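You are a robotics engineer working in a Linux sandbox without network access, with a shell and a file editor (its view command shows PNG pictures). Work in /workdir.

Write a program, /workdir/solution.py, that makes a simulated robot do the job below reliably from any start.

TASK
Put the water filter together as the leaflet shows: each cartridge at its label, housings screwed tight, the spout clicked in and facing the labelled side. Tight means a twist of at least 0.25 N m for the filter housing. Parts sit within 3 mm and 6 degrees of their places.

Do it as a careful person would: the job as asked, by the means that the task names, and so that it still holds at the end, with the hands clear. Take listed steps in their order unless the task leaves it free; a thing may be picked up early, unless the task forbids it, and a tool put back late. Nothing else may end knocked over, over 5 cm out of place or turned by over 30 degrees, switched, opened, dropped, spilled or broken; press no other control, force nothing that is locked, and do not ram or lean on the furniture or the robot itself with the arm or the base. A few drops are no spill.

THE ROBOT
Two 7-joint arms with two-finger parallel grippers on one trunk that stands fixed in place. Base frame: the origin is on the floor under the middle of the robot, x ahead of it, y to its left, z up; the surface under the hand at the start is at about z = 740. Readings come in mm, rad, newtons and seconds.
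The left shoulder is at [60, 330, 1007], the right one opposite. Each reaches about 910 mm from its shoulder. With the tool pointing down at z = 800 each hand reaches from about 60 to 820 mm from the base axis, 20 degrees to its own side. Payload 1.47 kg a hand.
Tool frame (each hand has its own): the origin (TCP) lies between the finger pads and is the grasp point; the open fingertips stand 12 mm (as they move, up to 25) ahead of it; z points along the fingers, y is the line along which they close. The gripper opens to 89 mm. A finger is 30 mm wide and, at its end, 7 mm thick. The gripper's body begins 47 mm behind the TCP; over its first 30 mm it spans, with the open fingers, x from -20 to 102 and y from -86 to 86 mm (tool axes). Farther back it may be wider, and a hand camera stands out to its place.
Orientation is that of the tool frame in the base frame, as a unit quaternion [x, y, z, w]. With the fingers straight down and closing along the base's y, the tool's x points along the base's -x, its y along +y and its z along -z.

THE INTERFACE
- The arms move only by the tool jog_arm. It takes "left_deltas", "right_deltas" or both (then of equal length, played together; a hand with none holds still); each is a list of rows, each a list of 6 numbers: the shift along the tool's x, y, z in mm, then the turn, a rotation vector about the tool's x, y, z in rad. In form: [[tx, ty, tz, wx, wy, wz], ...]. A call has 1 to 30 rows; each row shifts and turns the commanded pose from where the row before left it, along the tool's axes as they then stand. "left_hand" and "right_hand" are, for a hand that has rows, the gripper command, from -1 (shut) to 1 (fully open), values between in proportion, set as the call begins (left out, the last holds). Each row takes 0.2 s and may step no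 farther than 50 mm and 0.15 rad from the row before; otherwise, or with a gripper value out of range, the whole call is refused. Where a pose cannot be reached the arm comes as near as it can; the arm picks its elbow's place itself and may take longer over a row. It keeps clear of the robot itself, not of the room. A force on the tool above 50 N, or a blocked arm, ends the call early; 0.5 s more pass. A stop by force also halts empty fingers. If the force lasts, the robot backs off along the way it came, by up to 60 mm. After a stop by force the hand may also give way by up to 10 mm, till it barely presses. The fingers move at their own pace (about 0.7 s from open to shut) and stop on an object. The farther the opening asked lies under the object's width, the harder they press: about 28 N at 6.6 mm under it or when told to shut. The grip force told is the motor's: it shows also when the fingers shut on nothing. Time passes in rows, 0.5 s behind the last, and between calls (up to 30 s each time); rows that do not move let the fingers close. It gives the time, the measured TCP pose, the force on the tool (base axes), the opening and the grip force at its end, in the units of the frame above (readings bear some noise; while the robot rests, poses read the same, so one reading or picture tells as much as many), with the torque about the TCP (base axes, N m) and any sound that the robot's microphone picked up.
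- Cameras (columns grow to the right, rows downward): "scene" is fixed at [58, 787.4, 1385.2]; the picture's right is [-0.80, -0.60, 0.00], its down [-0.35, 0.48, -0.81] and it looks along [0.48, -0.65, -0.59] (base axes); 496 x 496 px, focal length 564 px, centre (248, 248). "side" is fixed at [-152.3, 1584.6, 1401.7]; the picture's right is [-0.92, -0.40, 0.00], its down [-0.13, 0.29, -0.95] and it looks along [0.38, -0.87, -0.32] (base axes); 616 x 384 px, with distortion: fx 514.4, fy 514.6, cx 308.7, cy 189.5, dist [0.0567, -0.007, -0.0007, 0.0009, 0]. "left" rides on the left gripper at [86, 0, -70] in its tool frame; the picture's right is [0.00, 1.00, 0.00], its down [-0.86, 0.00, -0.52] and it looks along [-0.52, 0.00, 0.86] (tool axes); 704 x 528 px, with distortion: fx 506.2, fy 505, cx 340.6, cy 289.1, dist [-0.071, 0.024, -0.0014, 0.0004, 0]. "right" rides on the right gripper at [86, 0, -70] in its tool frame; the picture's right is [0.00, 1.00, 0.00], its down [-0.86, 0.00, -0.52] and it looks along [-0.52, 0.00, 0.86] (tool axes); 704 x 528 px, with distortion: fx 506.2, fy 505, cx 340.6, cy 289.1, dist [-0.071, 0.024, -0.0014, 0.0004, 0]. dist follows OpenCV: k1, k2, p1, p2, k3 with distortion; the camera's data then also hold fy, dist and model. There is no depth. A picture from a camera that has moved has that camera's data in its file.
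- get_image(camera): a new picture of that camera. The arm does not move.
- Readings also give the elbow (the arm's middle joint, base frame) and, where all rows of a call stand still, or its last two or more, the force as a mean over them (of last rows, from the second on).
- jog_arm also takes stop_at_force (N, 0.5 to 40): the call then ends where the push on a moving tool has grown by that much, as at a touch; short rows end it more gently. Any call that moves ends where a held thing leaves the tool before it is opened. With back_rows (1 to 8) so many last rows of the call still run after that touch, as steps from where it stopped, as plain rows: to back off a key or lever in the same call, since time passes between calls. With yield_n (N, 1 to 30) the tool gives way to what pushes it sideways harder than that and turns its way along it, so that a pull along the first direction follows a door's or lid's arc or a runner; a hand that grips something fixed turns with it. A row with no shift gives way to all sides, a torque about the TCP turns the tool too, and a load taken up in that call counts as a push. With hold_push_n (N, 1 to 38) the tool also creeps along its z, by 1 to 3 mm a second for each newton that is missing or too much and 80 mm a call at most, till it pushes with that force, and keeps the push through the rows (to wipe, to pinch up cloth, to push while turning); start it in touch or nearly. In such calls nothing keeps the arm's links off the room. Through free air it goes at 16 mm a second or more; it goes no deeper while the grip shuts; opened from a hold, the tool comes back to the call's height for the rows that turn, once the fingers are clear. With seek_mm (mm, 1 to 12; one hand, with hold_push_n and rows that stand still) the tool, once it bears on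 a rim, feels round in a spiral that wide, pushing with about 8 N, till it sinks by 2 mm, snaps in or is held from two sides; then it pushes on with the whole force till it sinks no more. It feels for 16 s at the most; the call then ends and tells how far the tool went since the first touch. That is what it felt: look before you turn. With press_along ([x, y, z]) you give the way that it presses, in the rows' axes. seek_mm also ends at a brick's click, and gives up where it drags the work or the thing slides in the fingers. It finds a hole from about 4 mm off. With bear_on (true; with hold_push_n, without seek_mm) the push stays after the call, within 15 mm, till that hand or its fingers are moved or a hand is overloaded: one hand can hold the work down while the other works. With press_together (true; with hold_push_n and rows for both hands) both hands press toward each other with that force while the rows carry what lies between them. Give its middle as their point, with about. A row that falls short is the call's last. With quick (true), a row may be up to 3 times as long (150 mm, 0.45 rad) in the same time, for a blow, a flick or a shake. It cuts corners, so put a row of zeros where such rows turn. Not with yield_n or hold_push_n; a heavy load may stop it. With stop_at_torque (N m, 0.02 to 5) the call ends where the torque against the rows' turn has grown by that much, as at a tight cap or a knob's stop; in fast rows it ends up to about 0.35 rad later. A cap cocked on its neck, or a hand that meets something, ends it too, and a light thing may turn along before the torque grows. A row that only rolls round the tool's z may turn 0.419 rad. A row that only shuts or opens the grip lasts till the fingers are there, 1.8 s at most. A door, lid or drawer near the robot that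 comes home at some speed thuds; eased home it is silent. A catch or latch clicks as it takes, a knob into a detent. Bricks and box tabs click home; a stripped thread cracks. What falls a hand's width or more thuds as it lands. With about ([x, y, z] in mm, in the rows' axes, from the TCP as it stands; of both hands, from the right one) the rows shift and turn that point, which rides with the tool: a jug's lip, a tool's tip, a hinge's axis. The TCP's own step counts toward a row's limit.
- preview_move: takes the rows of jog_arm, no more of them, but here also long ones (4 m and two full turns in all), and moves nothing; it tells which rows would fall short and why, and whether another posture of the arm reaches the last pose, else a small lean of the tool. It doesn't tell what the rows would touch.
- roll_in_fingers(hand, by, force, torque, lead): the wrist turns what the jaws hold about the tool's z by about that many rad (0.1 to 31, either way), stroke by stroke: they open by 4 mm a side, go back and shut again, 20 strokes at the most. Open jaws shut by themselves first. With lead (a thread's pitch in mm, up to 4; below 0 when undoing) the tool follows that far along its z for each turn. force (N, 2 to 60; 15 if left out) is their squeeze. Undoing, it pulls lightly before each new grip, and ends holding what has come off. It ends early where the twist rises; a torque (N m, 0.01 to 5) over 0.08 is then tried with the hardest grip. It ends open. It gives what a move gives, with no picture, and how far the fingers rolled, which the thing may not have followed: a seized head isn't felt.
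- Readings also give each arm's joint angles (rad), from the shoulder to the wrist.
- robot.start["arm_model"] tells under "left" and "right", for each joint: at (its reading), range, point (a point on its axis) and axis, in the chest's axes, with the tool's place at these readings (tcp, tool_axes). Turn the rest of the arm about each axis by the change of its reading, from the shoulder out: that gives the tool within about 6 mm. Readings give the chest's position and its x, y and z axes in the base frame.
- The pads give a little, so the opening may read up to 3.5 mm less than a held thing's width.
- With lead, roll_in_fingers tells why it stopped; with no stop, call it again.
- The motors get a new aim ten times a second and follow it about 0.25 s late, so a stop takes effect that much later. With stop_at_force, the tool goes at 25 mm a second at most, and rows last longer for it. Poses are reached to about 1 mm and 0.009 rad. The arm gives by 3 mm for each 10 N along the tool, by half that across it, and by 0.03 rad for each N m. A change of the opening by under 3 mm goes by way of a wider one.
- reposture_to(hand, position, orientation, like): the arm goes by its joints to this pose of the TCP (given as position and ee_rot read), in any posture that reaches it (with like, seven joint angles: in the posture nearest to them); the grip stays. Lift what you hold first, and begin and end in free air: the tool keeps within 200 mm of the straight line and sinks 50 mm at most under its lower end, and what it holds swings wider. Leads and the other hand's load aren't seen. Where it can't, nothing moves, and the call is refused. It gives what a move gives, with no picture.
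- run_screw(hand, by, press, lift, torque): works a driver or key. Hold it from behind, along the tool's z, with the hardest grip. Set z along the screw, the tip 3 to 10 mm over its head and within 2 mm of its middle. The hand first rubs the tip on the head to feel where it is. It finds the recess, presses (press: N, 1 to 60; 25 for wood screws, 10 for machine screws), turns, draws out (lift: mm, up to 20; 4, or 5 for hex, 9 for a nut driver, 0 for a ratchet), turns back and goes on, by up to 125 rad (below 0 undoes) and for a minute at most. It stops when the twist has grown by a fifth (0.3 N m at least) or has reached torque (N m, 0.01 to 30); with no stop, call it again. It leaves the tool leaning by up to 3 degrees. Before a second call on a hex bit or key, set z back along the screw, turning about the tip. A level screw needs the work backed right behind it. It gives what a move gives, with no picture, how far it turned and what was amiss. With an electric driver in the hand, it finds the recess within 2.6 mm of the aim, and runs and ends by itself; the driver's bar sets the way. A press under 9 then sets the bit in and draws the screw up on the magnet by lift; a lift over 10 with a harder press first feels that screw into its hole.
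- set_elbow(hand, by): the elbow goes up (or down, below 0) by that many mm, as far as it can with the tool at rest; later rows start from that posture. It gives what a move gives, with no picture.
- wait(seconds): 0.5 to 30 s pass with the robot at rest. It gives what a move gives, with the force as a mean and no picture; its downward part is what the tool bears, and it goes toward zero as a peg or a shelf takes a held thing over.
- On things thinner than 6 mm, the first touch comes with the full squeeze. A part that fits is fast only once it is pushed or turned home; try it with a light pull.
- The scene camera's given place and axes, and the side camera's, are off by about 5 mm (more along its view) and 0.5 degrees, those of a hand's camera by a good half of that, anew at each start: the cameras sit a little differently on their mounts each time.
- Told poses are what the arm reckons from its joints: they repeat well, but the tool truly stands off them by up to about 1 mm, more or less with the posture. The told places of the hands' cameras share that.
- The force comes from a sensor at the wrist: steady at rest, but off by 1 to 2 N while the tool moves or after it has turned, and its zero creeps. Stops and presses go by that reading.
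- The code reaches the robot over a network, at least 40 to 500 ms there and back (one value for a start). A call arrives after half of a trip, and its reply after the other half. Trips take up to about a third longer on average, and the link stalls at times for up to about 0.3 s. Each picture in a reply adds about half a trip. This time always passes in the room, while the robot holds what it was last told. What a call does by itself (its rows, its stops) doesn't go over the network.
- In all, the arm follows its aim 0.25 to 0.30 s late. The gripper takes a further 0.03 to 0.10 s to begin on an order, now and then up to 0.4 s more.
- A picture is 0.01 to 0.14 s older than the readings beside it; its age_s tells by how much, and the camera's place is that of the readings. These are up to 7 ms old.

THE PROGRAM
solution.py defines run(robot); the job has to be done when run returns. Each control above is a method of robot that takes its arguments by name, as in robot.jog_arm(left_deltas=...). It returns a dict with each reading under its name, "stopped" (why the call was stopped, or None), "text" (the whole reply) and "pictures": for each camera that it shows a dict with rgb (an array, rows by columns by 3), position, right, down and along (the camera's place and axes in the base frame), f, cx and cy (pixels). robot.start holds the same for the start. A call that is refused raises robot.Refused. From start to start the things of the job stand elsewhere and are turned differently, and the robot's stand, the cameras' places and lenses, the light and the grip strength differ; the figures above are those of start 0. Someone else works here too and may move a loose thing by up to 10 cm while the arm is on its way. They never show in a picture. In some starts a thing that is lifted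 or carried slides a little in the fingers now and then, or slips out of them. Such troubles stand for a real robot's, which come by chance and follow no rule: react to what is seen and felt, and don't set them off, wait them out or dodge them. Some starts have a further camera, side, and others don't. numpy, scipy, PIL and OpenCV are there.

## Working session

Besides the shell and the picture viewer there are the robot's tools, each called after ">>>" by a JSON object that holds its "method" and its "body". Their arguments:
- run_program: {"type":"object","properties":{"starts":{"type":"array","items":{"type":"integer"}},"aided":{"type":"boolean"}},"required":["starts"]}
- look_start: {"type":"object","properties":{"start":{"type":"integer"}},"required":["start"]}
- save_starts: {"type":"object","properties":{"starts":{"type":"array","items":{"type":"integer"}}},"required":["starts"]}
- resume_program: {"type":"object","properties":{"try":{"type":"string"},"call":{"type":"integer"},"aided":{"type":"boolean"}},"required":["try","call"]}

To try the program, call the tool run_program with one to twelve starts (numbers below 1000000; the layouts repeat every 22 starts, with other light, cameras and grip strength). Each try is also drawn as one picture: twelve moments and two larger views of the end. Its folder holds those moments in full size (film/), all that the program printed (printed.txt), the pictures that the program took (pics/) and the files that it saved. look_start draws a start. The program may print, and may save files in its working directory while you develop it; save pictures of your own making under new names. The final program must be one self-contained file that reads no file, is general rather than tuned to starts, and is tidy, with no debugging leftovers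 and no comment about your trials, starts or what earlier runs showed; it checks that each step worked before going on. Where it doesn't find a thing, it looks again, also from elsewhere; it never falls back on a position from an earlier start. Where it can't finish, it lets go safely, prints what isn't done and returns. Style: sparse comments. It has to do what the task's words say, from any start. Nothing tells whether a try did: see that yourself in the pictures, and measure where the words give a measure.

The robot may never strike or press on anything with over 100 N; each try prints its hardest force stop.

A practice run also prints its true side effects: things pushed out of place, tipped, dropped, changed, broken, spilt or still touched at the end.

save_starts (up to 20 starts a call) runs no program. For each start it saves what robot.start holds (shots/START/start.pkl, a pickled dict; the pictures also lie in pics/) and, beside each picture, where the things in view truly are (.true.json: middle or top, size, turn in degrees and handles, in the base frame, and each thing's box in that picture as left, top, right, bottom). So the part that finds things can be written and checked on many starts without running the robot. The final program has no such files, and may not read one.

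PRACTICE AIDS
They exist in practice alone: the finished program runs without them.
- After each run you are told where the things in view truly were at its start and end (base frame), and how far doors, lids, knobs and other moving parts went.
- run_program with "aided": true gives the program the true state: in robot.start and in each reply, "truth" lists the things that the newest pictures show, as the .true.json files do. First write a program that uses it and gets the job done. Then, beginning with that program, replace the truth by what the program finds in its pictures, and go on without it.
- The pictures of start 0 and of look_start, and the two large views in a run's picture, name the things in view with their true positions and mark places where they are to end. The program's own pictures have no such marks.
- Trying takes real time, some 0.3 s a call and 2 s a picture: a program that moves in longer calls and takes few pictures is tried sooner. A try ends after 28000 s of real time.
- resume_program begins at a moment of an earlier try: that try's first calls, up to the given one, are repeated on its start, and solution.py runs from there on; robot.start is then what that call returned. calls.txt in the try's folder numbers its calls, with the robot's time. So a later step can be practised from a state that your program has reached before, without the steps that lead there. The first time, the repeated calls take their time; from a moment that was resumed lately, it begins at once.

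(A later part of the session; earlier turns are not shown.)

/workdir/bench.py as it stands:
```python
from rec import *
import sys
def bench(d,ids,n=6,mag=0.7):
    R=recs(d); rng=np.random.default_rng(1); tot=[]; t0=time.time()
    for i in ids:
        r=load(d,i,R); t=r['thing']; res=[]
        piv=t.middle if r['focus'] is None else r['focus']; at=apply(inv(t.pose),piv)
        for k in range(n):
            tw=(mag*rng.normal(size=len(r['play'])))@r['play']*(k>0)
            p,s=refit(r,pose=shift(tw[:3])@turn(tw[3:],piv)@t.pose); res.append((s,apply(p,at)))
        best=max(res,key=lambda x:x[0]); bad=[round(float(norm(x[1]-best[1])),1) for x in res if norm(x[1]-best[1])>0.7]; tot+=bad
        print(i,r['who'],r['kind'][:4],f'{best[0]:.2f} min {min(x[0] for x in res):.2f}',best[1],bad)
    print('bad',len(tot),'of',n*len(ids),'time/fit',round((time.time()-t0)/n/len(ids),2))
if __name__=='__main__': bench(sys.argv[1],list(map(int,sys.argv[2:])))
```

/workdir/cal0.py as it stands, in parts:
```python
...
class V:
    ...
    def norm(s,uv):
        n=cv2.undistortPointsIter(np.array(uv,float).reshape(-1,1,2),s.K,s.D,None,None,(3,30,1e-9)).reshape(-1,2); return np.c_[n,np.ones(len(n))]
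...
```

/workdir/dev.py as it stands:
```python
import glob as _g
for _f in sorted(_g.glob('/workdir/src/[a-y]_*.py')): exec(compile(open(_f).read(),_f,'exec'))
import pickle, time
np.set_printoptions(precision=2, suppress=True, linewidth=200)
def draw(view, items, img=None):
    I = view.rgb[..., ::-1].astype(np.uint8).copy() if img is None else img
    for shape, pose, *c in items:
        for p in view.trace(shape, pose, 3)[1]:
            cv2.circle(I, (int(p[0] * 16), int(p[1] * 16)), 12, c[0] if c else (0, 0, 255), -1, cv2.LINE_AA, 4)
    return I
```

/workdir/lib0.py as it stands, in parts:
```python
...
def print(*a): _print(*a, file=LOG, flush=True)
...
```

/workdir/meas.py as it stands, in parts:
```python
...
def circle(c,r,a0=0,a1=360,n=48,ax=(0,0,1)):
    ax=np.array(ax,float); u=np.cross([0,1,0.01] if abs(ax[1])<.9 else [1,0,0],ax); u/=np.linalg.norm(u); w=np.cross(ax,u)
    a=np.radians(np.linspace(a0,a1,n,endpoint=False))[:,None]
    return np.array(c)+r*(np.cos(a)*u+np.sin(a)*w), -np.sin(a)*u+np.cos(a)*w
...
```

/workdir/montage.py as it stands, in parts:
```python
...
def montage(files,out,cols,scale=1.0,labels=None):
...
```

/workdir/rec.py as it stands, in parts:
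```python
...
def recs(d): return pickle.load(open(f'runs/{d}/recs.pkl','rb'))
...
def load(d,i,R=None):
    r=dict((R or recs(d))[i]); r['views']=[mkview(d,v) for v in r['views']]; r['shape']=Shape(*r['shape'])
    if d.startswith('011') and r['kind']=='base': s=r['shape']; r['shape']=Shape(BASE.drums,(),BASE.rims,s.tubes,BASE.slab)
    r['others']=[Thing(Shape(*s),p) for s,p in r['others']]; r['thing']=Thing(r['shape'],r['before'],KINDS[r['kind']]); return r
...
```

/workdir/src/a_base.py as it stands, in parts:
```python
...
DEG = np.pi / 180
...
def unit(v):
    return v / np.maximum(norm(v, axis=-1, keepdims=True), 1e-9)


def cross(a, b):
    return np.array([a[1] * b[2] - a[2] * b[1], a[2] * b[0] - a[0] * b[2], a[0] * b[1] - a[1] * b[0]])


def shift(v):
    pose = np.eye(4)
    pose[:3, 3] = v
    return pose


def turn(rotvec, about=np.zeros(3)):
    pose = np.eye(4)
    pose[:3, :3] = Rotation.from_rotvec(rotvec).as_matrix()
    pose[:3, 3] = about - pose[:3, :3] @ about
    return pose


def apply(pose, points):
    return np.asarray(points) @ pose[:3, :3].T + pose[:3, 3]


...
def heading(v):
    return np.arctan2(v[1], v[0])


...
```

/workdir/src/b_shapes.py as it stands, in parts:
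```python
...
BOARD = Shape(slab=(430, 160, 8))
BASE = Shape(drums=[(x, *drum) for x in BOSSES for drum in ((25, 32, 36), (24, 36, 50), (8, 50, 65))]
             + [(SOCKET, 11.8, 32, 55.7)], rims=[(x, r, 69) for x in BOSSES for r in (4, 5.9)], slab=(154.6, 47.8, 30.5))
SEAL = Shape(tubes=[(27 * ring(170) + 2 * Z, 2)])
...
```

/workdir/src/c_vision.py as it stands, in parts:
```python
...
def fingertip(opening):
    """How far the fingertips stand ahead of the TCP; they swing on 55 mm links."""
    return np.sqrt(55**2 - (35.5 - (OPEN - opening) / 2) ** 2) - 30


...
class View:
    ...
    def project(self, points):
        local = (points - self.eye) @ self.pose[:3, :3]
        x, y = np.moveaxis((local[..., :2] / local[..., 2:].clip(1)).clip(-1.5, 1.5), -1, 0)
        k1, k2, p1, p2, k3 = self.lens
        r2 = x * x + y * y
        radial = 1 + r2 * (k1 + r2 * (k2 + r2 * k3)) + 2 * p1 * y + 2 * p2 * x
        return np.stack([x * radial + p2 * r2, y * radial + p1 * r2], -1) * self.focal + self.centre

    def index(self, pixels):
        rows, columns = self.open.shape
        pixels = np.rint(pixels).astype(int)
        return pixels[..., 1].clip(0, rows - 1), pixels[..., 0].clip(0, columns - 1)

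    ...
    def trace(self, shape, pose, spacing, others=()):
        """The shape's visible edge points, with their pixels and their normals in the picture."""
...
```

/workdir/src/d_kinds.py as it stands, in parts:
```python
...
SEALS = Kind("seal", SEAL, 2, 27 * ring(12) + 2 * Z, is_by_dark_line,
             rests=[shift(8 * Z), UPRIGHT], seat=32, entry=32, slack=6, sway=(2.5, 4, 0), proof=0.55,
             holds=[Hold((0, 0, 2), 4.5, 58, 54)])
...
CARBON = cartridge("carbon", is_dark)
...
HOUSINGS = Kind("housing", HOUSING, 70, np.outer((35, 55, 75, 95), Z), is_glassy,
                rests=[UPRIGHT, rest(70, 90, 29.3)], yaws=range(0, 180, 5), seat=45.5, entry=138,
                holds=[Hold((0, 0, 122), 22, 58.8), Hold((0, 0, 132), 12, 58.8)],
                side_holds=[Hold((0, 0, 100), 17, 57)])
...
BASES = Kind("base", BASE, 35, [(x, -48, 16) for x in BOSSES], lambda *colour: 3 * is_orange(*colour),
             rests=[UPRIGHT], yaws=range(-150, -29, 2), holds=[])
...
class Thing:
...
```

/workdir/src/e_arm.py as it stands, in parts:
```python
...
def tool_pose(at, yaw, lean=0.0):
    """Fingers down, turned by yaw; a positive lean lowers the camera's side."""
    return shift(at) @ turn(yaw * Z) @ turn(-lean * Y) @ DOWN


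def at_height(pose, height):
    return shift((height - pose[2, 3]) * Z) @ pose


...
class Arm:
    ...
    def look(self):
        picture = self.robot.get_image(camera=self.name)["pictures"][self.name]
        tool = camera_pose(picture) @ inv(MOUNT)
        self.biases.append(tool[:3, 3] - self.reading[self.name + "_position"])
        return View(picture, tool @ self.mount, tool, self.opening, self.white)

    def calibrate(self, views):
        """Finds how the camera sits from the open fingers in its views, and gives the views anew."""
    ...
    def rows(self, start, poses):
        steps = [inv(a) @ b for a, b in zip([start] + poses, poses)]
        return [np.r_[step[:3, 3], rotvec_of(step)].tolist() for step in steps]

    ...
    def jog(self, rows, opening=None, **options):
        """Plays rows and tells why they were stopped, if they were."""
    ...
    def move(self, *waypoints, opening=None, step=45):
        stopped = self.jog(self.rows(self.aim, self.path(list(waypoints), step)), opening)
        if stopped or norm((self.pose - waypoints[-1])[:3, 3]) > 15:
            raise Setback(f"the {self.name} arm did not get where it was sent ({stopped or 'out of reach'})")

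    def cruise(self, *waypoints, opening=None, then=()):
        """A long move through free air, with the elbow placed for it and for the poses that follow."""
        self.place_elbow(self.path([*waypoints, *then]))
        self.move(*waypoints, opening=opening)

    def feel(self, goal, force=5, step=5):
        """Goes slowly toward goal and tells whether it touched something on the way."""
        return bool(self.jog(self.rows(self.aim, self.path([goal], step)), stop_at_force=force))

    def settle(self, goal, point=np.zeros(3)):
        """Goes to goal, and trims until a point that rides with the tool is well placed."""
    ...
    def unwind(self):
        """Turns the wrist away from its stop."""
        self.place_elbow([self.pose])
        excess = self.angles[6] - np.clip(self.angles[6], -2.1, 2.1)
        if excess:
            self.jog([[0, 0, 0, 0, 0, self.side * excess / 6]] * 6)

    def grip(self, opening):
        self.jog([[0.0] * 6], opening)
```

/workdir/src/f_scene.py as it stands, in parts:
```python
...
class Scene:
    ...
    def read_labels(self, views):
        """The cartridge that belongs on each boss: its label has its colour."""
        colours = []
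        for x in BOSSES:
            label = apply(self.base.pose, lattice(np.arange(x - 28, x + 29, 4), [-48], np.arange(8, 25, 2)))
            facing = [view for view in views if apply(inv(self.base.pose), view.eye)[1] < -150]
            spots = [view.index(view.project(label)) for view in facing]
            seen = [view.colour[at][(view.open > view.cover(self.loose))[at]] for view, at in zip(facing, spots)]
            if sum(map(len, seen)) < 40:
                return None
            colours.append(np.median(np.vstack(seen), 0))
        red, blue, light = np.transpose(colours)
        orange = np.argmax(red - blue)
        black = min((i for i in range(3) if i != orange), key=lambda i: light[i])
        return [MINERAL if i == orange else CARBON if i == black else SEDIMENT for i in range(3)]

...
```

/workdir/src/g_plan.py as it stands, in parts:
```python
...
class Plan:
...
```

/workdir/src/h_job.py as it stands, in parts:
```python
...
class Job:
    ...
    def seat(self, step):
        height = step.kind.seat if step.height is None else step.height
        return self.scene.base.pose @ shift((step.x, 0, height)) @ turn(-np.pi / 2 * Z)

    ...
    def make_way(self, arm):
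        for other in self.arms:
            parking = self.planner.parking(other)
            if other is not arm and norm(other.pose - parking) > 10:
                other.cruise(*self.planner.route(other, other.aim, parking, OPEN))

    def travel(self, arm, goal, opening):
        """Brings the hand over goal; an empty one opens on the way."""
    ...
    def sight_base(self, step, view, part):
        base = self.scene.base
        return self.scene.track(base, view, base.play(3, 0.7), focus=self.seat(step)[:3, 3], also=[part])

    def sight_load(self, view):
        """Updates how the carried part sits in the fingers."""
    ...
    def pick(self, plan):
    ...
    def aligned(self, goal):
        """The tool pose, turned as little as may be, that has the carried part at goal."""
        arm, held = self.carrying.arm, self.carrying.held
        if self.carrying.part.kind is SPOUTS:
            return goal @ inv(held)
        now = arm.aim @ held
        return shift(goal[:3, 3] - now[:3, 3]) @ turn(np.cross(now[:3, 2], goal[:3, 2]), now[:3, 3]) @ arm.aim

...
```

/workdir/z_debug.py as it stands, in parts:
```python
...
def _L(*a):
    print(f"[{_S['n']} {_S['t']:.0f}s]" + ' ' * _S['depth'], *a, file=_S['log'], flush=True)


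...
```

```bash
cd /workdir; ./lg 012_start5 0 9999 130 | awk '/perform sediment/{p=1} p' | grep -v -e 'release' -e 'insert ' -e 'confirm ' -e 'perform ' | sed 's/ cartridge//; s/base base/base/; s/ yaw -90.0$//' | awk '/pick carbon left/{s=1} /pick bung left/{n++; s=(n==2)} /pick housing/{s=0} !s' | cut -c1-110 | head -120
```

```text
223 pick sediment left cost 1.2 take [357.7 321.3 818.4] 210/4 give [591.4 175.4 881.8] 165/4
227 fit#67 pick sedi ok 0.72 moved [-1.5 -2.1 -0.6] err [-0.8 0.2 -0.4] 
230 fit#68 pick sedi ok 0.77 moved [0.2 -0.2 -1.] err [-0.6 0.1 -1.4] 
233 l [356.7,319.0,817.7] op 41.6 F [0.0,0.2,0.1] M [-1 1 1.] 
236 fit#69 load sedi ok 0.90 moved [-0.5 0.6 -0.5] tilt 0.9 err [-0.8 1.4 -2.3] 
236 fit#70 base ok 0.73 moved [1.3 2 -0.3] yaw -89.5 err [1.6 1.4 1.3]
239 fit#71 load sedi ok 0.79 moved [-0 0.2 -0.5] tilt 0.6 err [-1.6 1.6 -3.] tilt 1
239 fit#72 base ok 0.73 moved [0.2 -0 -0.3] yaw -89.5 err [1.8 1.4 1.]
241 l [594.8,176.0,877.5] op 41.6 F [-0.5,-0.1,0.2] M [-3 4 1.] STOP17 
242 l [594.8,176.0,877.5] op 56.0 F [0.2,-0.1,0.0] M [2 3 1.] 
244 fit#73 base ok 0.74 moved [-0.6 0.3 -0.4] yaw -89.6 err [1 1.7 0.6]
244 fit#74 seated sedi ok 0.69 moved [-1.5 -0.5 -1.4] err [-0.3 1.2 -1.3] 
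284 pick bung left cost 0.3 take [468.7 222.1 790.7] 210/0 give [592.3 177.1 937.9] 165/0
287 fit#91 pick bung ok 0.90 moved [0.6 -2 -0.4] err [0.3 1.1 -1.2] 
290 fit#92 pick bung ok 0.89 moved [-0.3 -0.2 -0.7] err [-0 0.9 -1.8] 
294 l [469.0,220.1,790.7] op 14.0 F [0.1,0.1,0.0] M [-1 2 1.] 
297 fit#93 load bung ok 0.69 moved [-0.7 0.2 0.1] tilt 0.3 err [-0.3 0.8 -1.9] tilt 1
297 fit#94 base ok 0.72 moved [-0.6 0.7 -0.2] yaw -89.7 err [0.1 1.7 -0.2]
300 fit#95 load bung ok 0.84 moved [-0.6 0.1 -1.] tilt 0.3 err [-0.9 1.3 -3.1] tilt 1
300 fit#96 base ok 0.72 moved [0.2 0 -0.2] yaw -89.8 err [0.2 1.8 -0.4]
302 l [593.4,176.4,934.7] op 14.0 F [0.0,0.2,0.2] M [-2 0 0.] STOP15 
303 l [592.8,177.5,934.6] op 28.0 F [-0.1,0.0,0.0] M [0 -2 -1.] 
305 fit#97 base ok 0.78 moved [0.2 0.2 -0.2] yaw -89.8 err [0.4 2 -0.6]
305 fit#98 seated bung ok 0.81 moved [0.1 -0.4 -0.2] err [0.1 0.6 -1.8] 
326 pick bung left cost 1.2 take [750.6 230.8 791.2] 120/-8 give [590.3 9.3 937.5] 150/-8
329 fit#107 pick bung ok 0.91 moved [-0.7 0.5 -0.3] err [0.3 0.9 -0.3] 
332 fit#108 pick bung ok 0.91 moved [-0 0.1 -0.6] err [0.3 1 -0.9] 
335 l [749.5,231.4,791.8] op 14.0 F [-0.1,0.0,0.4] M [1 -1 0.] 
338 fit#109 load bung ok 0.88 moved [-0.6 0.3 -1.2] tilt 0.3 err [-0.3 1.7 -2.5] tilt 1
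338 fit#110 base ok 0.69 moved [0.4 -0.2 0.3] yaw -89.7 err [0.9 1.6 -0.]
341 fit#111 load bung ok 0.90 moved [-0.4 0.1 -0.7] tilt 0.2 err [0 1.3 -3.] tilt 1
341 fit#112 base ok 0.68 moved [-0 -0 0.1] yaw -89.7 err [0.9 1.6 0.1]
343 l [591.9,7.2,935.9] op 14.0 F [-0.6,-0.2,0.6] M [2 -4 2.] STOP15 
344 l [591.3,8.1,936.1] op 28.0 F [-0.2,-0.2,0.0] M [2 -3 1.] 
346 fit#113 base ok 0.67 moved [-0.1 0 0.] yaw -89.7 err [0.8 1.6 0.1]
346 fit#114 seated bung ok 0.73 moved [0.2 -1 -0.5] err [0.3 1.6 -1.3] 
346 pick housing left cost 0.1 take [350.9 -59.7 861.7] 120/0 give [592.3 177.6 918.2] 150/0
349 fit#115 pick hous ok 0.54 moved [0.7 -1 -1.] err [1.6 0.4 -0.3] 
352 fit#116 pick hous ok 0.59 moved [-0.4 0.5 -1.1] err [1.2 0.8 -1.3] 
357 l [350.4,-60.4,861.6] op 58.4 F [0.0,-0.1,0.0] M [1 1 0.] 
360 fit#117 load hous ok 0.66 moved [-0.6 0.3 2.6] tilt 0.4 err [0.4 1.2 0.7] 
360 fit#118 base ok 0.76 moved [0.6 1.2 0.] yaw -89.8 err [1.3 2.8 0.2]
363 fit#119 load hous ok 0.65 moved [-0.1 0 0.2] tilt 0.4 err [1 1 1.] 
363 fit#120 base ok 0.80 moved [-0 -0.3 -0.1] yaw -89.7 err [1.4 2.5 0.]
366 l [591.6,176.3,915.5] op 58.4 F [-2.7,-0.8,-0.8] M [0 -7 1.] STOP27 
367 l [593.1,178.3,915.5] op 72.4 F [-0.1,0.2,0.1] M [-3 -1 -1.] 
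369 fit#121 base ok 0.81 moved [-1.1 -0.1 -0.3] yaw -89.8 err [0.2 2.4 -0.3]
369 fit#122 seated hous ok 0.63 moved [-0.2 -0.9 -1.4] err [-0.4 1.5 -2.2] 
369 tighten housing at place 1
372 fit#123 base ok 0.65 moved [-0.6 -0.3 -0.4] yaw -89.7 err [-0.2 2.1 -0.7]
375 roll_in_fingers l [591.6,175.9,929.5] op 73.2 F [-0.4,-0.6,0.6] M [10 -5 1.] ['fingers rolled: 19.024']
376 roll_in_fingers l [592.1,175.9,929.8] op 73.6 F [0.1,0.0,0.1] M [-1 2 1.] the twist at the wrist rose to t
377 l [592.1,175.9,929.8] op 73.6 F [0.2,-0.1,0.2] M [0 4 1.] 
379 fit#124 base ok 0.81 moved [0.2 0.2 -0.] yaw -89.7 err [0.1 2.4 -0.8]
379 fit#125 seated hous ok 0.62 moved [-0.4 0.2 -0.3] err [0.1 2.5 -1.5] 
379 pick housing right cost 1.9 take [563.2 -310.2 870.3] 225/-16 give [592.1 93.6 917.3] 225/-16
383 fit#126 pick hous ok 0.73 moved [0.2 -0.1 -0.4] err [0.2 0.5 0.8] 
386 fit#127 pick hous ok 0.74 moved [-0.1 -0.1 -0.5] err [0 0.4 0.3] 
389 r [563.4,-310.5,869.3] op 58.4 F [-0.2,-0.1,-0.1] M [3 -3 1.] 
392 fit#128 load hous ok 0.62 moved [-1.4 -0.1 -0.4] tilt 0.9 err [0.1 -0.1 0.2] 
392 fit#129 base ok 0.75 moved [-1.2 -1.2 0.1] yaw -89.7 err [-1.1 1.2 -0.7]
395 fit#130 load hous ok 0.62 moved [-0 0.1 0.6] tilt 0.5 err [0.7 -0.8 0.1] tilt 1
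395 fit#131 base ok 0.68 moved [0.3 -0.3 0.1] yaw -89.7 err [-0.9 0.9 -0.6]
398 r [592.4,92.0,914.9] op 58.4 F [-0.2,-0.2,0.4] M [15 9 0.] stopped in row 29 (right hand): the force on th
399 r [592.1,92.3,914.7] op 72.8 F [-0.4,-0.2,0.3] M [2 -5 -1.] 
401 fit#132 base ok 0.59 moved [0.4 -1 0.2] yaw -89.7 err [-0.5 -0.1 -0.4]
401 fit#133 seated hous ok 0.65 moved [0.1 0.1 0.6] err [-0.6 0 -0.2] 
401 tighten housing at place 2
405 fit#134 base ok 0.63 moved [0.5 2.5 -0.] yaw -89.6 err [0.1 2.4 -0.4]
408 roll_in_fingers l [591.5,91.3,930.5] op 72.8 F [-0.2,-0.2,0.2] M [4 -3 -1.] ['fingers rolled: 18.85']
409 roll_in_fingers l [591.0,92.1,930.7] op 73.6 F [0.0,0.0,-0.3] M [1 1 0.] the twist at the wrist rose to th
410 l [591.0,92.1,930.7] op 73.6 F [0.0,0.0,-0.2] M [0 0 -1.] 
412 fit#135 base ok 0.73 moved [0.5 -0.3 0.] yaw -89.6 err [0.5 2.1 -0.3]
412 fit#136 seated hous ok 0.70 moved [-0.6 -0.4 -1.6] err [-0.3 1.7 -2.5] 
412 pick housing right cost 1.8 take [621.8 -202.6 870.8] 330/12 give [593 8.3 917.7] 75/12
416 fit#137 pick hous ok 0.69 moved [-0.5 -0.4 -0.6] err [-0.8 0.2 1.2] 
419 fit#138 pick hous ok 0.69 moved [-0.1 -0 -0.3] err [-0.9 0.2 1.] 
422 r [621.3,-202.5,869.7] op 58.0 F [-0.1,0.4,0.1] M [-6 -1 0.] 
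426 fit#139 load hous ok 0.70 moved [-0.1 1.9 -1.1] tilt 1.3 err [-0.9 -1 -0.1] 
426 fit#140 base ok 0.70 moved [-0.1 -0.8 0.1] yaw -89.6 err [0.4 1.2 -0.3]
429 fit#141 load hous ok 0.74 moved [-0 0 -0.2] tilt 0.2 err [-0.8 -0.6 -0.2] tilt 1
429 fit#142 base ok 0.68 moved [-0.2 -0.7 0.1] yaw -89.6 err [0.2 0.5 -0.2]
432 r [592.0,5.6,915.9] op 58.0 F [-4.4,-1.5,1.1] M [4 -15 -2.] stopped in row 28 (right hand): the force on t
433 r [592.0,5.5,915.9] op 73.2 F [-0.4,0.1,-0.3] M [0 -7 -2.] 
435 fit#143 base ok 0.79 moved [-0.3 0.2 -0.] yaw -89.6 err [-0.1 0.7 -0.2]
435 fit#144 seated hous ok 0.63 moved [-0.7 -0.8 1.9] err [-0.3 -0.1 1.1] 
435 tighten housing at place 3
436 reposture_to r [594.2,5.3,980.9] op 73.2 F [0.0,0.1,0.0] M [-2 0 0.] 
437 reposture_to r [594.3,5.3,981.3] op 73.2 F [-0.2,0.1,-0.2] M [-2 -3 -1.] 
442 fit#145 base ok 0.65 moved [0 1.1 -0.2] yaw -89.7 err [0.1 1.8 -0.4]
445 roll_in_fingers l [592.1,6.0,929.8] op 73.6 F [-0.5,-0.1,0.4] M [3 -8 -1.] ['fingers rolled: 18.85']
446 roll_in_fingers l [592.5,5.7,929.9] op 73.6 F [0.1,0.2,-0.2] M [-3 1 -1.] the twist at the wrist rose to t
447 l [592.5,5.7,929.9] op 73.6 F [0.2,0.2,-0.3] M [-2 2 -1.] 
449 fit#146 base ok 0.61 moved [0.7 0.3 0.] yaw -89.8 err [0.9 2.1 -0.4]
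449 fit#147 seated hous ok 0.70 moved [-0.9 -0.3 -1.5] err [0.2 1.8 -2.4] 
449 pick spout right cost 0.6 take [703.7 -237.5 933.9] 108/0 give [547.4 -57.1 968.] 180/0
453 fit#148 pick spou ok 0.59 moved [5 4.6 -0.] tilt 0.9 yaw -248.3 err [-0.9 6.2 0.1] tilt 2 yaw -158.0
456 fit#149 pick spou ok 0.56 moved [1 -5.1 -0.4] tilt 2.4 yaw -248.3 err [-0.7 3.9 -1.5] tilt 2 yaw -158.0
459 r [702.2,-232.5,930.3] op 9.7 F [-0.1,0.0,0.2] M [-1 2 -1.] 
462 fit#150 load spou ok 0.69 moved [3.2 -0.4 -1.4] tilt 1.5 yaw -179.6 err [-3.3 -0.2 -4.] tilt 1
462 fit#151 base ok 0.71 moved [-1.5 -1 0.1] yaw -89.6 err [-0.9 1.1 -0.3]
465 fit#152 load spou ok 0.66 moved [-2.1 -1.3 -1.3] tilt 0.2 yaw -179.7 err [-5.1 -0.5 -5.3] tilt 2
465 fit#153 base ok 0.64 moved [0.3 -0.6 0.2] yaw -89.6 err [-0.6 0.5 -0.]
467 r [546.8,-57.3,964.8] op 9.2 F [-3.6,-1.4,-0.3] M [1 -17 -5.] stopped in row 17 (right hand): the force on
467 click spout
468 r [546.6,-58.1,964.5] op 9.7 F [-5.9,-3.5,1.6] M [2 -9 0.] STOP7 
469 r [547.5,-58.5,965.0] op 9.7 F [-4.8,-1.7,-1.4] M [-4 6 -1.] STOP8 
471 r [547.7,-58.0,964.9] op 24.8 F [0.0,-0.1,-0.3] M [0 0 -1.] 
473 fit#154 base ok 0.72 moved [0.3 0 0.1] yaw -89.6 err [-0.3 0.5 0.1]
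473 fit#155 seated spou ok 0.51 moved [0.1 0.6 0.] yaw -179.6 err [0.6 0.9 -0.4]
473 free_hands 
474 l [340.2,450.2,1091.6] op 85.5 F [-0.2,0.2,0.2] M [-3 -4 1.] 
476 r [548.0,-57.2,1030.0] op 36.8 F [0.1,-0.1,0.1] M [2 2 -1.] 
```

```bash
cd /workdir; cat > e8.py <<'E'
def _run(robot):
    job = Job(robot); sc = job.scene; T = robot.start['truth']
    by = [t for t in T if t['name'] == 'filter base'][0]['centre'][1]
    sc.base = Thing(BASE, shift((593, by, 748)) @ turn(-np.pi / 2 * Z), BASES); sc.board = Thing(BOARD, shift((613, by, 740)) @ turn(-np.pi / 2 * Z))
    for t in T:
        k = {'filter housing': (HOUSINGS, 72)}.get(t['name'], (CARBON, 52.5) if t['name'].endswith('cartridge') else None)
        if k: sc.loose.append(Thing(k[0].shape, shift(np.array(t['centre']) - k[1] * Z), k[0]))
    arm = job.arms[0]
    for a in job.arms: a.unwind()
    job.make_way(arm)
    vs = []
    for p in (450, by + 100, 30), (560, by + 60, 100), (640, by + 30, 170):
        arm.cruise(tool_pose((p[0], p[1], 1040), p[2] * DEG, -10 * DEG)); vs.append(arm.look())
    arm.calibrate(vs)
    step = job.steps[1]; rails = shift((718, by, 756))
    tests = {115: [(s, o) for o in (-0.8, 1.6, -1.5, 2.3) for s in ('drop', 'high')] + [('drop', 0.4), ('high', 0.4)],
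             65: [(s, o) for o in (-0.8, 1.6, -1.5, 2.3, 0.4) for s in ('twist', 'wiggle')],
             165: [(s, o) for o in (-0.8, 1.6, -1.5, 2.3, 0.4) for s in ('hook', 'hook-')]}[round(by)]
    out = []
    for name, off in tests:
        seal = Thing(SEAL, rails, SEALS); sc.loose.append(seal)
        take = tool_pose(seal.middle, np.pi, -4 * DEG) @ shift((4.5 - fingertip(58)) * Z)
        plan = Plan(0, arm, seal, SEALS.holds[0], inv(take) @ seal.pose, take)
        job.pick(plan); plan = job.carrying
        job.travel(arm, job.aligned(job.seat(step)), 76)
        def sight():
            v = arm.look(); job.sight_base(step, v, job.sight_load(v))
        sight()
        arm.move(shift(26 * Z) @ job.aligned(job.seat(step)), step=10)
        sight()
        g = job.aligned(job.seat(step)); ax, ay = unit(g[:3, 0] * (1, 1, 0)), unit(g[:3, 1] * (1, 1, 0))
        g = shift(off * ax + 16 * Z) @ g   # ring centre level with the boss top
        c = apply(g @ plan.held, 2 * Z); foot = plan.held[:3, 3]
        def play(*poses): arm.jog(arm.rows(base, list(poses)), stop_at_force=12)
        if name[:4] != 'hook':
            base = shift((20 if name == 'high' else 4.5) * Z) @ g
            arm.settle(base, foot)
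        if name == 'twist':
            play(*[shift((4.5 - 0.8 * i) * Z) @ turn(0.06 * min(i, 14 - i) * Z, c) @ g for i in range(1, 15)])
        if name == 'wiggle':
            play(*[shift((1.5 - 0.35 * i) * Z + 2.2 * np.sin(i * np.pi / 3) * ax) @ g for i in range(0, 22)])
        if name[:4] == 'hook':
            s = -1 if name[-1] == '-' else 1
            low = c + 27 * s * ax
            def at(x, z, tilt): return shift(x * s * ax + z * Z) @ turn(tilt * DEG * np.cross(Z, s * ax), low) @ g
            base = at(1.5, 5, 8); arm.settle(base, foot)
            play(at(1.5, 2, 8), at(1.5, -1, 8), at(1.5, -4, 8), at(0.5, -4, 8), at(-0.5, -4, 8), at(-1.5, -4, 8), *[at(-1.5, -4, t) for t in (8, 6, 4, 2, 0, -2)], at(-0.7, -4, -2))
        est = apply(arm.pose @ plan.held, 2 * Z) - (c - off * ax); F = arm.reading['left_contact_force']
        arm.grip(66); job.carrying = None
        v = arm.look()
        t = min((t for t in v.picture['truth'] if 'seal' in t['name']), key=lambda t: norm(t['centre'] - c))
        out.append(f"{name} {off} est {est @ ax:.1f},{est @ ay:.1f},{est[2]:.1f} F{np.array(F)} z{t['centre'][2]:.0f} tilt{t.get('tilt', 0)}"); _L('RESULT', out[-1]); print(out[-1])
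        take = tool_pose(t['centre'], heading(ay) - np.pi / 2) @ shift((4.5 - fingertip(58)) * Z)
        arm.move(at_height(take, max(arm.aim[2, 3], 808)), step=3)
        if arm.feel(take, 3, 1.5): arm.move(shift(1.5 * Z) @ arm.aim)
        arm.grip(54)
        up = arm.aim[2, 3] - t['centre'][2]
        arm.move(shift(25 * Z) @ arm.aim, shift(70 * Z) @ arm.aim, step=6)
        arm.move(tool_pose((718, by, arm.aim[2, 3]), np.pi), tool_pose((718, by, 800), np.pi), step=25)
        if arm.opening < 55.5: print('lost'); break
        arm.feel(tool_pose((718, by, 758 + up - 3), np.pi), 8, 3)
        arm.grip(72); arm.move(shift(30 * Z) @ arm.aim)
    arm.move(shift(50 * Z) @ arm.aim)
E
./mk e8.py
```

```text
(no output)
```

>>> {"method": "run_program", "body": {"starts": [20,5,3], "aided": true}}

```text
start 20: the program ran to its end; ended at 397 s after 268 calls; force stops 0; side effects: none; picture: runs/013_start20/film.png
truly, at the start (base frame, mm): housing seal middle [718.0, 215.0, 758.0], turned -90.0 degrees; sediment cartridge middle [364.0, 414.0, 792.0], turned -129.0 degrees; cartridge bung middle [553.0, 527.0, 763.0], turned 155.0 degrees; housing seal middle [718.0, 115.0, 758.0], turned -90.0 degrees; carbon cartridge middle [443.0, 604.0, 792.0], turned 87.0 degrees; cartridge bung middle [571.0, 439.0, 763.0], turned -18.0 degrees; housing seal middle [718.0, 15.0, 758.0], turned -90.0 degrees; mineral cartridge middle [397.0, 322.0, 792.0], turned -73.0 degrees; cartridge bung middle [627.0, 649.0, 755.0], turned 13.0 degrees; filter housing middle [463.0, -82.0, 820.0], turned 156.0 degrees; filter housing middle [621.0, -213.0, 820.0], turned 38.0 degrees; filter housing middle [643.0, -115.0, 820.0], turned -90.0 degrees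; filter spout middle [710.0, -198.0, 852.0], turned -160.0 degrees; filter base middle [593.0, 115.0, 783.0], turned -90.0 degrees; prep board middle [613.0, 115.0, 757.0], turned -90.0 degrees
truly, at the end (base frame, mm): housing seal middle [718.0, 215.0, 758.0], turned -90.0 degrees; sediment cartridge middle [364.0, 414.0, 792.0], turned -129.0 degrees; cartridge bung middle [553.0, 527.0, 763.0], turned 155.0 degrees; housing seal middle [718.0, 115.0, 758.0], turned -78.0 degrees; carbon cartridge middle [443.0, 604.0, 792.0], turned 87.0 degrees; cartridge bung middle [571.0, 439.0, 763.0], turned -18.0 degrees; housing seal middle [718.0, 15.0, 758.0], turned -90.0 degrees; mineral cartridge middle [397.0, 322.0, 792.0], turned -73.0 degrees; cartridge bung middle [627.0, 649.0, 755.0], turned 13.0 degrees; filter housing middle [463.0, -82.0, 820.0], turned 156.0 degrees; filter housing middle [621.0, -213.0, 820.0], turned 38.0 degrees; filter housing middle [643.0, -115.0, 820.0], turned -90.0 degrees; filter spout middle [709.0, -198.0, 851.0], turned -159.0 degrees; prep board middle [613.0, 115.0, 757.0], turned -90.0 degrees; filter base middle [593.0, 115.0, 783.0], turned -90.0 degrees; leaflet middle [883.0, 115.0, 873.0], turned -90.0 degrees
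drop -0.8 est -0.7,0.1,4.8 F[ 0.   0.  -0.3] z793 tilt16
high -0.8 est -0.6,0.4,20.3 F[0.1 0.1 0.2] z793 tilt19
drop 1.6 est 1.9,0.3,4.4 F[-0.1 -0.2  0. ] z793 tilt13
high 1.6 est 1.3,0.2,19.8 F[-0.3  0.2 -0.3] z793 tilt13
drop -1.5 est -1.0,-0.0,4.6 F[-0.3  0.2  0. ] z793 tilt19
high -1.5 est -0.8,0.0,20.4 F[ 0.1 -0.2  0.6] z794 tilt20
drop 2.3 est 2.6,0.6,4.1 F[ 0.3 -0.2  0.3] z794 tilt17
high 2.3 est 2.0,0.5,19.7 F[0.1 0.  0. ] z794 tilt19
drop 0.4 est 0.1,-0.0,4.6 F[-0.1  0.1 -0.2] z792 tilt11
high 0.4 est 0.3,-0.6,20.2 F[-0.6  0.  -0.3] z793 tilt14
t 397 cpu 12 calls 268 wall 87

start 5: the program ran to its end; ended at 408 s after 275 calls; force stops 0; side effects: none; picture: runs/013_start5/film.png
truly, at the start (base frame, mm): housing seal middle [718.0, 165.0, 758.0], turned -90.0 degrees; sediment cartridge middle [357.0, 319.0, 792.0], turned 36.0 degrees; cartridge bung middle [469.0, 219.0, 763.0], turned 146.0 degrees; housing seal middle [718.0, 65.0, 758.0], turned -90.0 degrees; carbon cartridge middle [629.0, 560.0, 792.0], turned -45.0 degrees; cartridge bung middle [751.0, 228.0, 763.0], turned 95.0 degrees; housing seal middle [718.0, -35.0, 758.0], turned -90.0 degrees; mineral cartridge middle [462.0, 297.0, 800.0], turned -143.0 degrees; cartridge bung middle [687.0, 257.0, 763.0], turned -132.0 degrees; filter housing middle [350.0, -61.0, 812.0], turned 116.0 degrees; filter housing middle [563.0, -311.0, 820.0], turned -113.0 degrees; filter housing middle [622.0, -203.0, 820.0], turned -23.0 degrees; filter spout middle [710.0, -248.0, 852.0], turned -160.0 degrees; filter base middle [593.0, 65.0, 783.0], turned -90.0 degrees
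truly, at the end (base frame, mm): housing seal middle [718.0, 165.0, 758.0], turned -90.0 degrees; sediment cartridge middle [357.0, 319.0, 792.0], turned 36.0 degrees; cartridge bung middle [469.0, 219.0, 763.0], turned 146.0 degrees; housing seal middle [719.0, 64.0, 758.0], turned -99.0 degrees; carbon cartridge middle [629.0, 560.0, 792.0], turned -45.0 degrees; cartridge bung middle [751.0, 228.0, 763.0], turned 95.0 degrees; housing seal middle [718.0, -35.0, 758.0], turned -90.0 degrees; mineral cartridge middle [462.0, 297.0, 800.0], turned -143.0 degrees; cartridge bung middle [687.0, 257.0, 763.0], turned -132.0 degrees; filter housing middle [350.0, -61.0, 812.0], turned 116.0 degrees; filter housing middle [563.0, -311.0, 820.0], turned -113.0 degrees; filter housing middle [622.0, -203.0, 820.0], turned -23.0 degrees; filter spout middle [709.0, -249.0, 851.0], turned -159.0 degrees; prep board middle [613.0, 65.0, 757.0], turned -90.0 degrees; filter base middle [584.0, 67.0, 783.0], turned -87.0 degrees; leaflet middle [883.0, 65.0, 873.0], turned -90.0 degrees
twist -0.8 est -0.3,-0.3,-6.2 F[3.3 0.6 1.1] z783 tilt0
wiggle -0.8 est 0.2,0.1,-6.1 F[ 1.1 -0.2 -0.1] z783 tilt0
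twist 1.6 est 1.0,0.6,-6.8 F[-3.   0.1  0.6] z783 tilt0
wiggle 1.6 est 0.9,0.3,-5.6 F[-2.6  0.7  0.3] z783 tilt0
twist -1.5 est 0.6,-0.3,-5.5 F[ 4.3 -1.6  1.9] z783 tilt0
wiggle -1.5 est 0.2,0.0,-4.9 F[ 3.9 -1.4 -0.5] z793 tilt14
twist 2.3 est 0.8,0.6,-6.3 F[-3.3  0.3  1.2] z783 tilt0
wiggle 2.3 est 1.6,0.3,-5.3 F[-3.1  1.8  1.1] z793 tilt13
twist 0.4 est 1.1,-0.0,-6.3 F[ 0.   0.2 -0.2] z783 tilt0
wiggle 0.4 est 1.3,0.4,-5.2 F[-0.2  0.   0.2] z783 tilt0
t 408 cpu 12 calls 275 wall 102

start 3: the program ran to its end; ended at 453 s after 278 calls; force stops 0; side effects: none; picture: runs/013_start3/film.png
truly, at the start (base frame, mm): housing seal middle [718.0, 265.0, 758.0], turned -90.0 degrees; sediment cartridge middle [352.0, 450.0, 792.0], turned -124.0 degrees; cartridge bung middle [528.0, 488.0, 763.0], turned -64.0 degrees; housing seal middle [718.0, 165.0, 758.0], turned -90.0 degrees; carbon cartridge middle [508.0, 592.0, 800.0], turned -74.0 degrees; cartridge bung middle [488.0, 255.0, 763.0], turned -35.0 degrees; housing seal middle [718.0, 65.0, 758.0], turned -90.0 degrees; mineral cartridge middle [539.0, 399.0, 800.0], turned -70.0 degrees; cartridge bung middle [709.0, 435.0, 763.0], turned 91.0 degrees; filter housing middle [499.0, -92.0, 820.0], turned 169.0 degrees; filter housing middle [611.0, -217.0, 820.0], turned 105.0 degrees; filter housing middle [690.0, -31.0, 820.0], turned 167.0 degrees; filter spout middle [710.0, -148.0, 852.0], turned -160.0 degrees; filter base middle [593.0, 165.0, 783.0], turned -90.0 degrees; prep board middle [613.0, 165.0, 757.0], turned -90.0 degrees
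truly, at the end (base frame, mm): housing seal middle [718.0, 265.0, 758.0], turned -90.0 degrees; sediment cartridge middle [352.0, 450.0, 792.0], turned -124.0 degrees; cartridge bung middle [528.0, 488.0, 763.0], turned -64.0 degrees; housing seal middle [719.0, 165.0, 758.0], turned -80.0 degrees; carbon cartridge middle [508.0, 592.0, 800.0], turned -74.0 degrees; cartridge bung middle [488.0, 255.0, 763.0], turned -35.0 degrees; housing seal middle [718.0, 65.0, 758.0], turned -90.0 degrees; mineral cartridge middle [539.0, 399.0, 800.0], turned -70.0 degrees; cartridge bung middle [709.0, 435.0, 763.0], turned 92.0 degrees; filter housing middle [499.0, -92.0, 820.0], turned 170.0 degrees; filter housing middle [611.0, -217.0, 820.0], turned 105.0 degrees; filter housing middle [690.0, -31.0, 820.0], turned 167.0 degrees; filter spout middle [709.0, -149.0, 851.0], turned -159.0 degrees; prep board middle [613.0, 165.0, 757.0], turned -90.0 degrees; filter base middle [585.0, 168.0, 783.0], turned -87.0 degrees; leaflet middle [883.0, 165.0, 873.0], turned -90.0 degrees
hook -0.8 est 0.3,-0.4,-3.7 F[ 5.2 -0.7 -0.4] z783 tilt0
hook- -0.8 est 0.9,0.4,-4.5 F[ 2.9  0.6 -0.3] z783 tilt0
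hook 1.6 est 0.6,0.1,-5.4 F[ 0.1 -0.2  0.3] z783 tilt0
hook- 1.6 est 1.6,0.4,-4.8 F[-2.8 -1.2  1. ] z783 tilt0
hook -1.5 est 0.5,-0.2,-4.1 F[1.9 0.2 1.3] z783 tilt0
hook- -1.5 est 0.6,0.4,-4.2 F[ 4.1  0.3 -0.3] z783 tilt0
hook 2.3 est 1.6,0.3,-5.1 F[-0.3  0.  -0.2] z783 tilt0
hook- 2.3 est 3.4,-0.3,-5.4 F[ 0.7 -0.1  0.1] z783 tilt0
hook 0.4 est 0.4,-0.0,-4.6 F[ 2.8 -0.6  0. ] z783 tilt0
hook- 0.4 est 1.5,-0.4,-4.5 F[ 0.1 -0.1  0.2] z783 tilt0
t 453 cpu 13 calls 278 wall 56
```

```bash
cd /workdir
cat >> rec.py <<'E'
def zoom(d,i,size=250,k=3,at=None,R=None,shape=None,pose=None,gain=1.0):
    r=load(d,i,R); v=r['views'][0]; pose=r['after'] if pose is None else pose
    c=v.project(apply(pose,at) if at is not None else r['focus']+20*Z if r['focus'] is not None else apply(pose,r['thing'].kind.middle*Z)).astype(int)
    x,y=np.clip(c[0]-size//2,0,704-size),np.clip(c[1]-size//2,0,528-size)
    I=(v.rgb[y:y+size,x:x+size,::-1]*gain).clip(0,255).astype(np.uint8)
    I=cv2.resize(I,None,fx=k,fy=k,interpolation=cv2.INTER_CUBIC)
    for p in v.trace(shape or r['shape'],pose,2,r['others'])[1]:
        if v.open[v.index(p)]: q=(p-(x,y)+0.5)*k-0.5; cv2.circle(I,(int(q[0]*16),int(q[1]*16)),16,(0,0,255),-1,cv2.LINE_AA,4)
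    cv2.putText(I,str(i),(5,20),0,0.7,(0,255,255),2)
    return I
E
cat > tmp/a.py <<'E'
from rec import *
d='012_start5';R=recs(d)
montage.montage([zoom(d,71,500,1,R=R),zoom(d,95,200,2.5,R=R),zoom(d,152,500,1,R=R),zoom(d,72,500,1,R=R),zoom(d,92,166,3,R=R),zoom(d,149,500,1,R=R)],'tmp/m.png',3,1)
E
./py tmp/a.py
```

```text
(no output)
```

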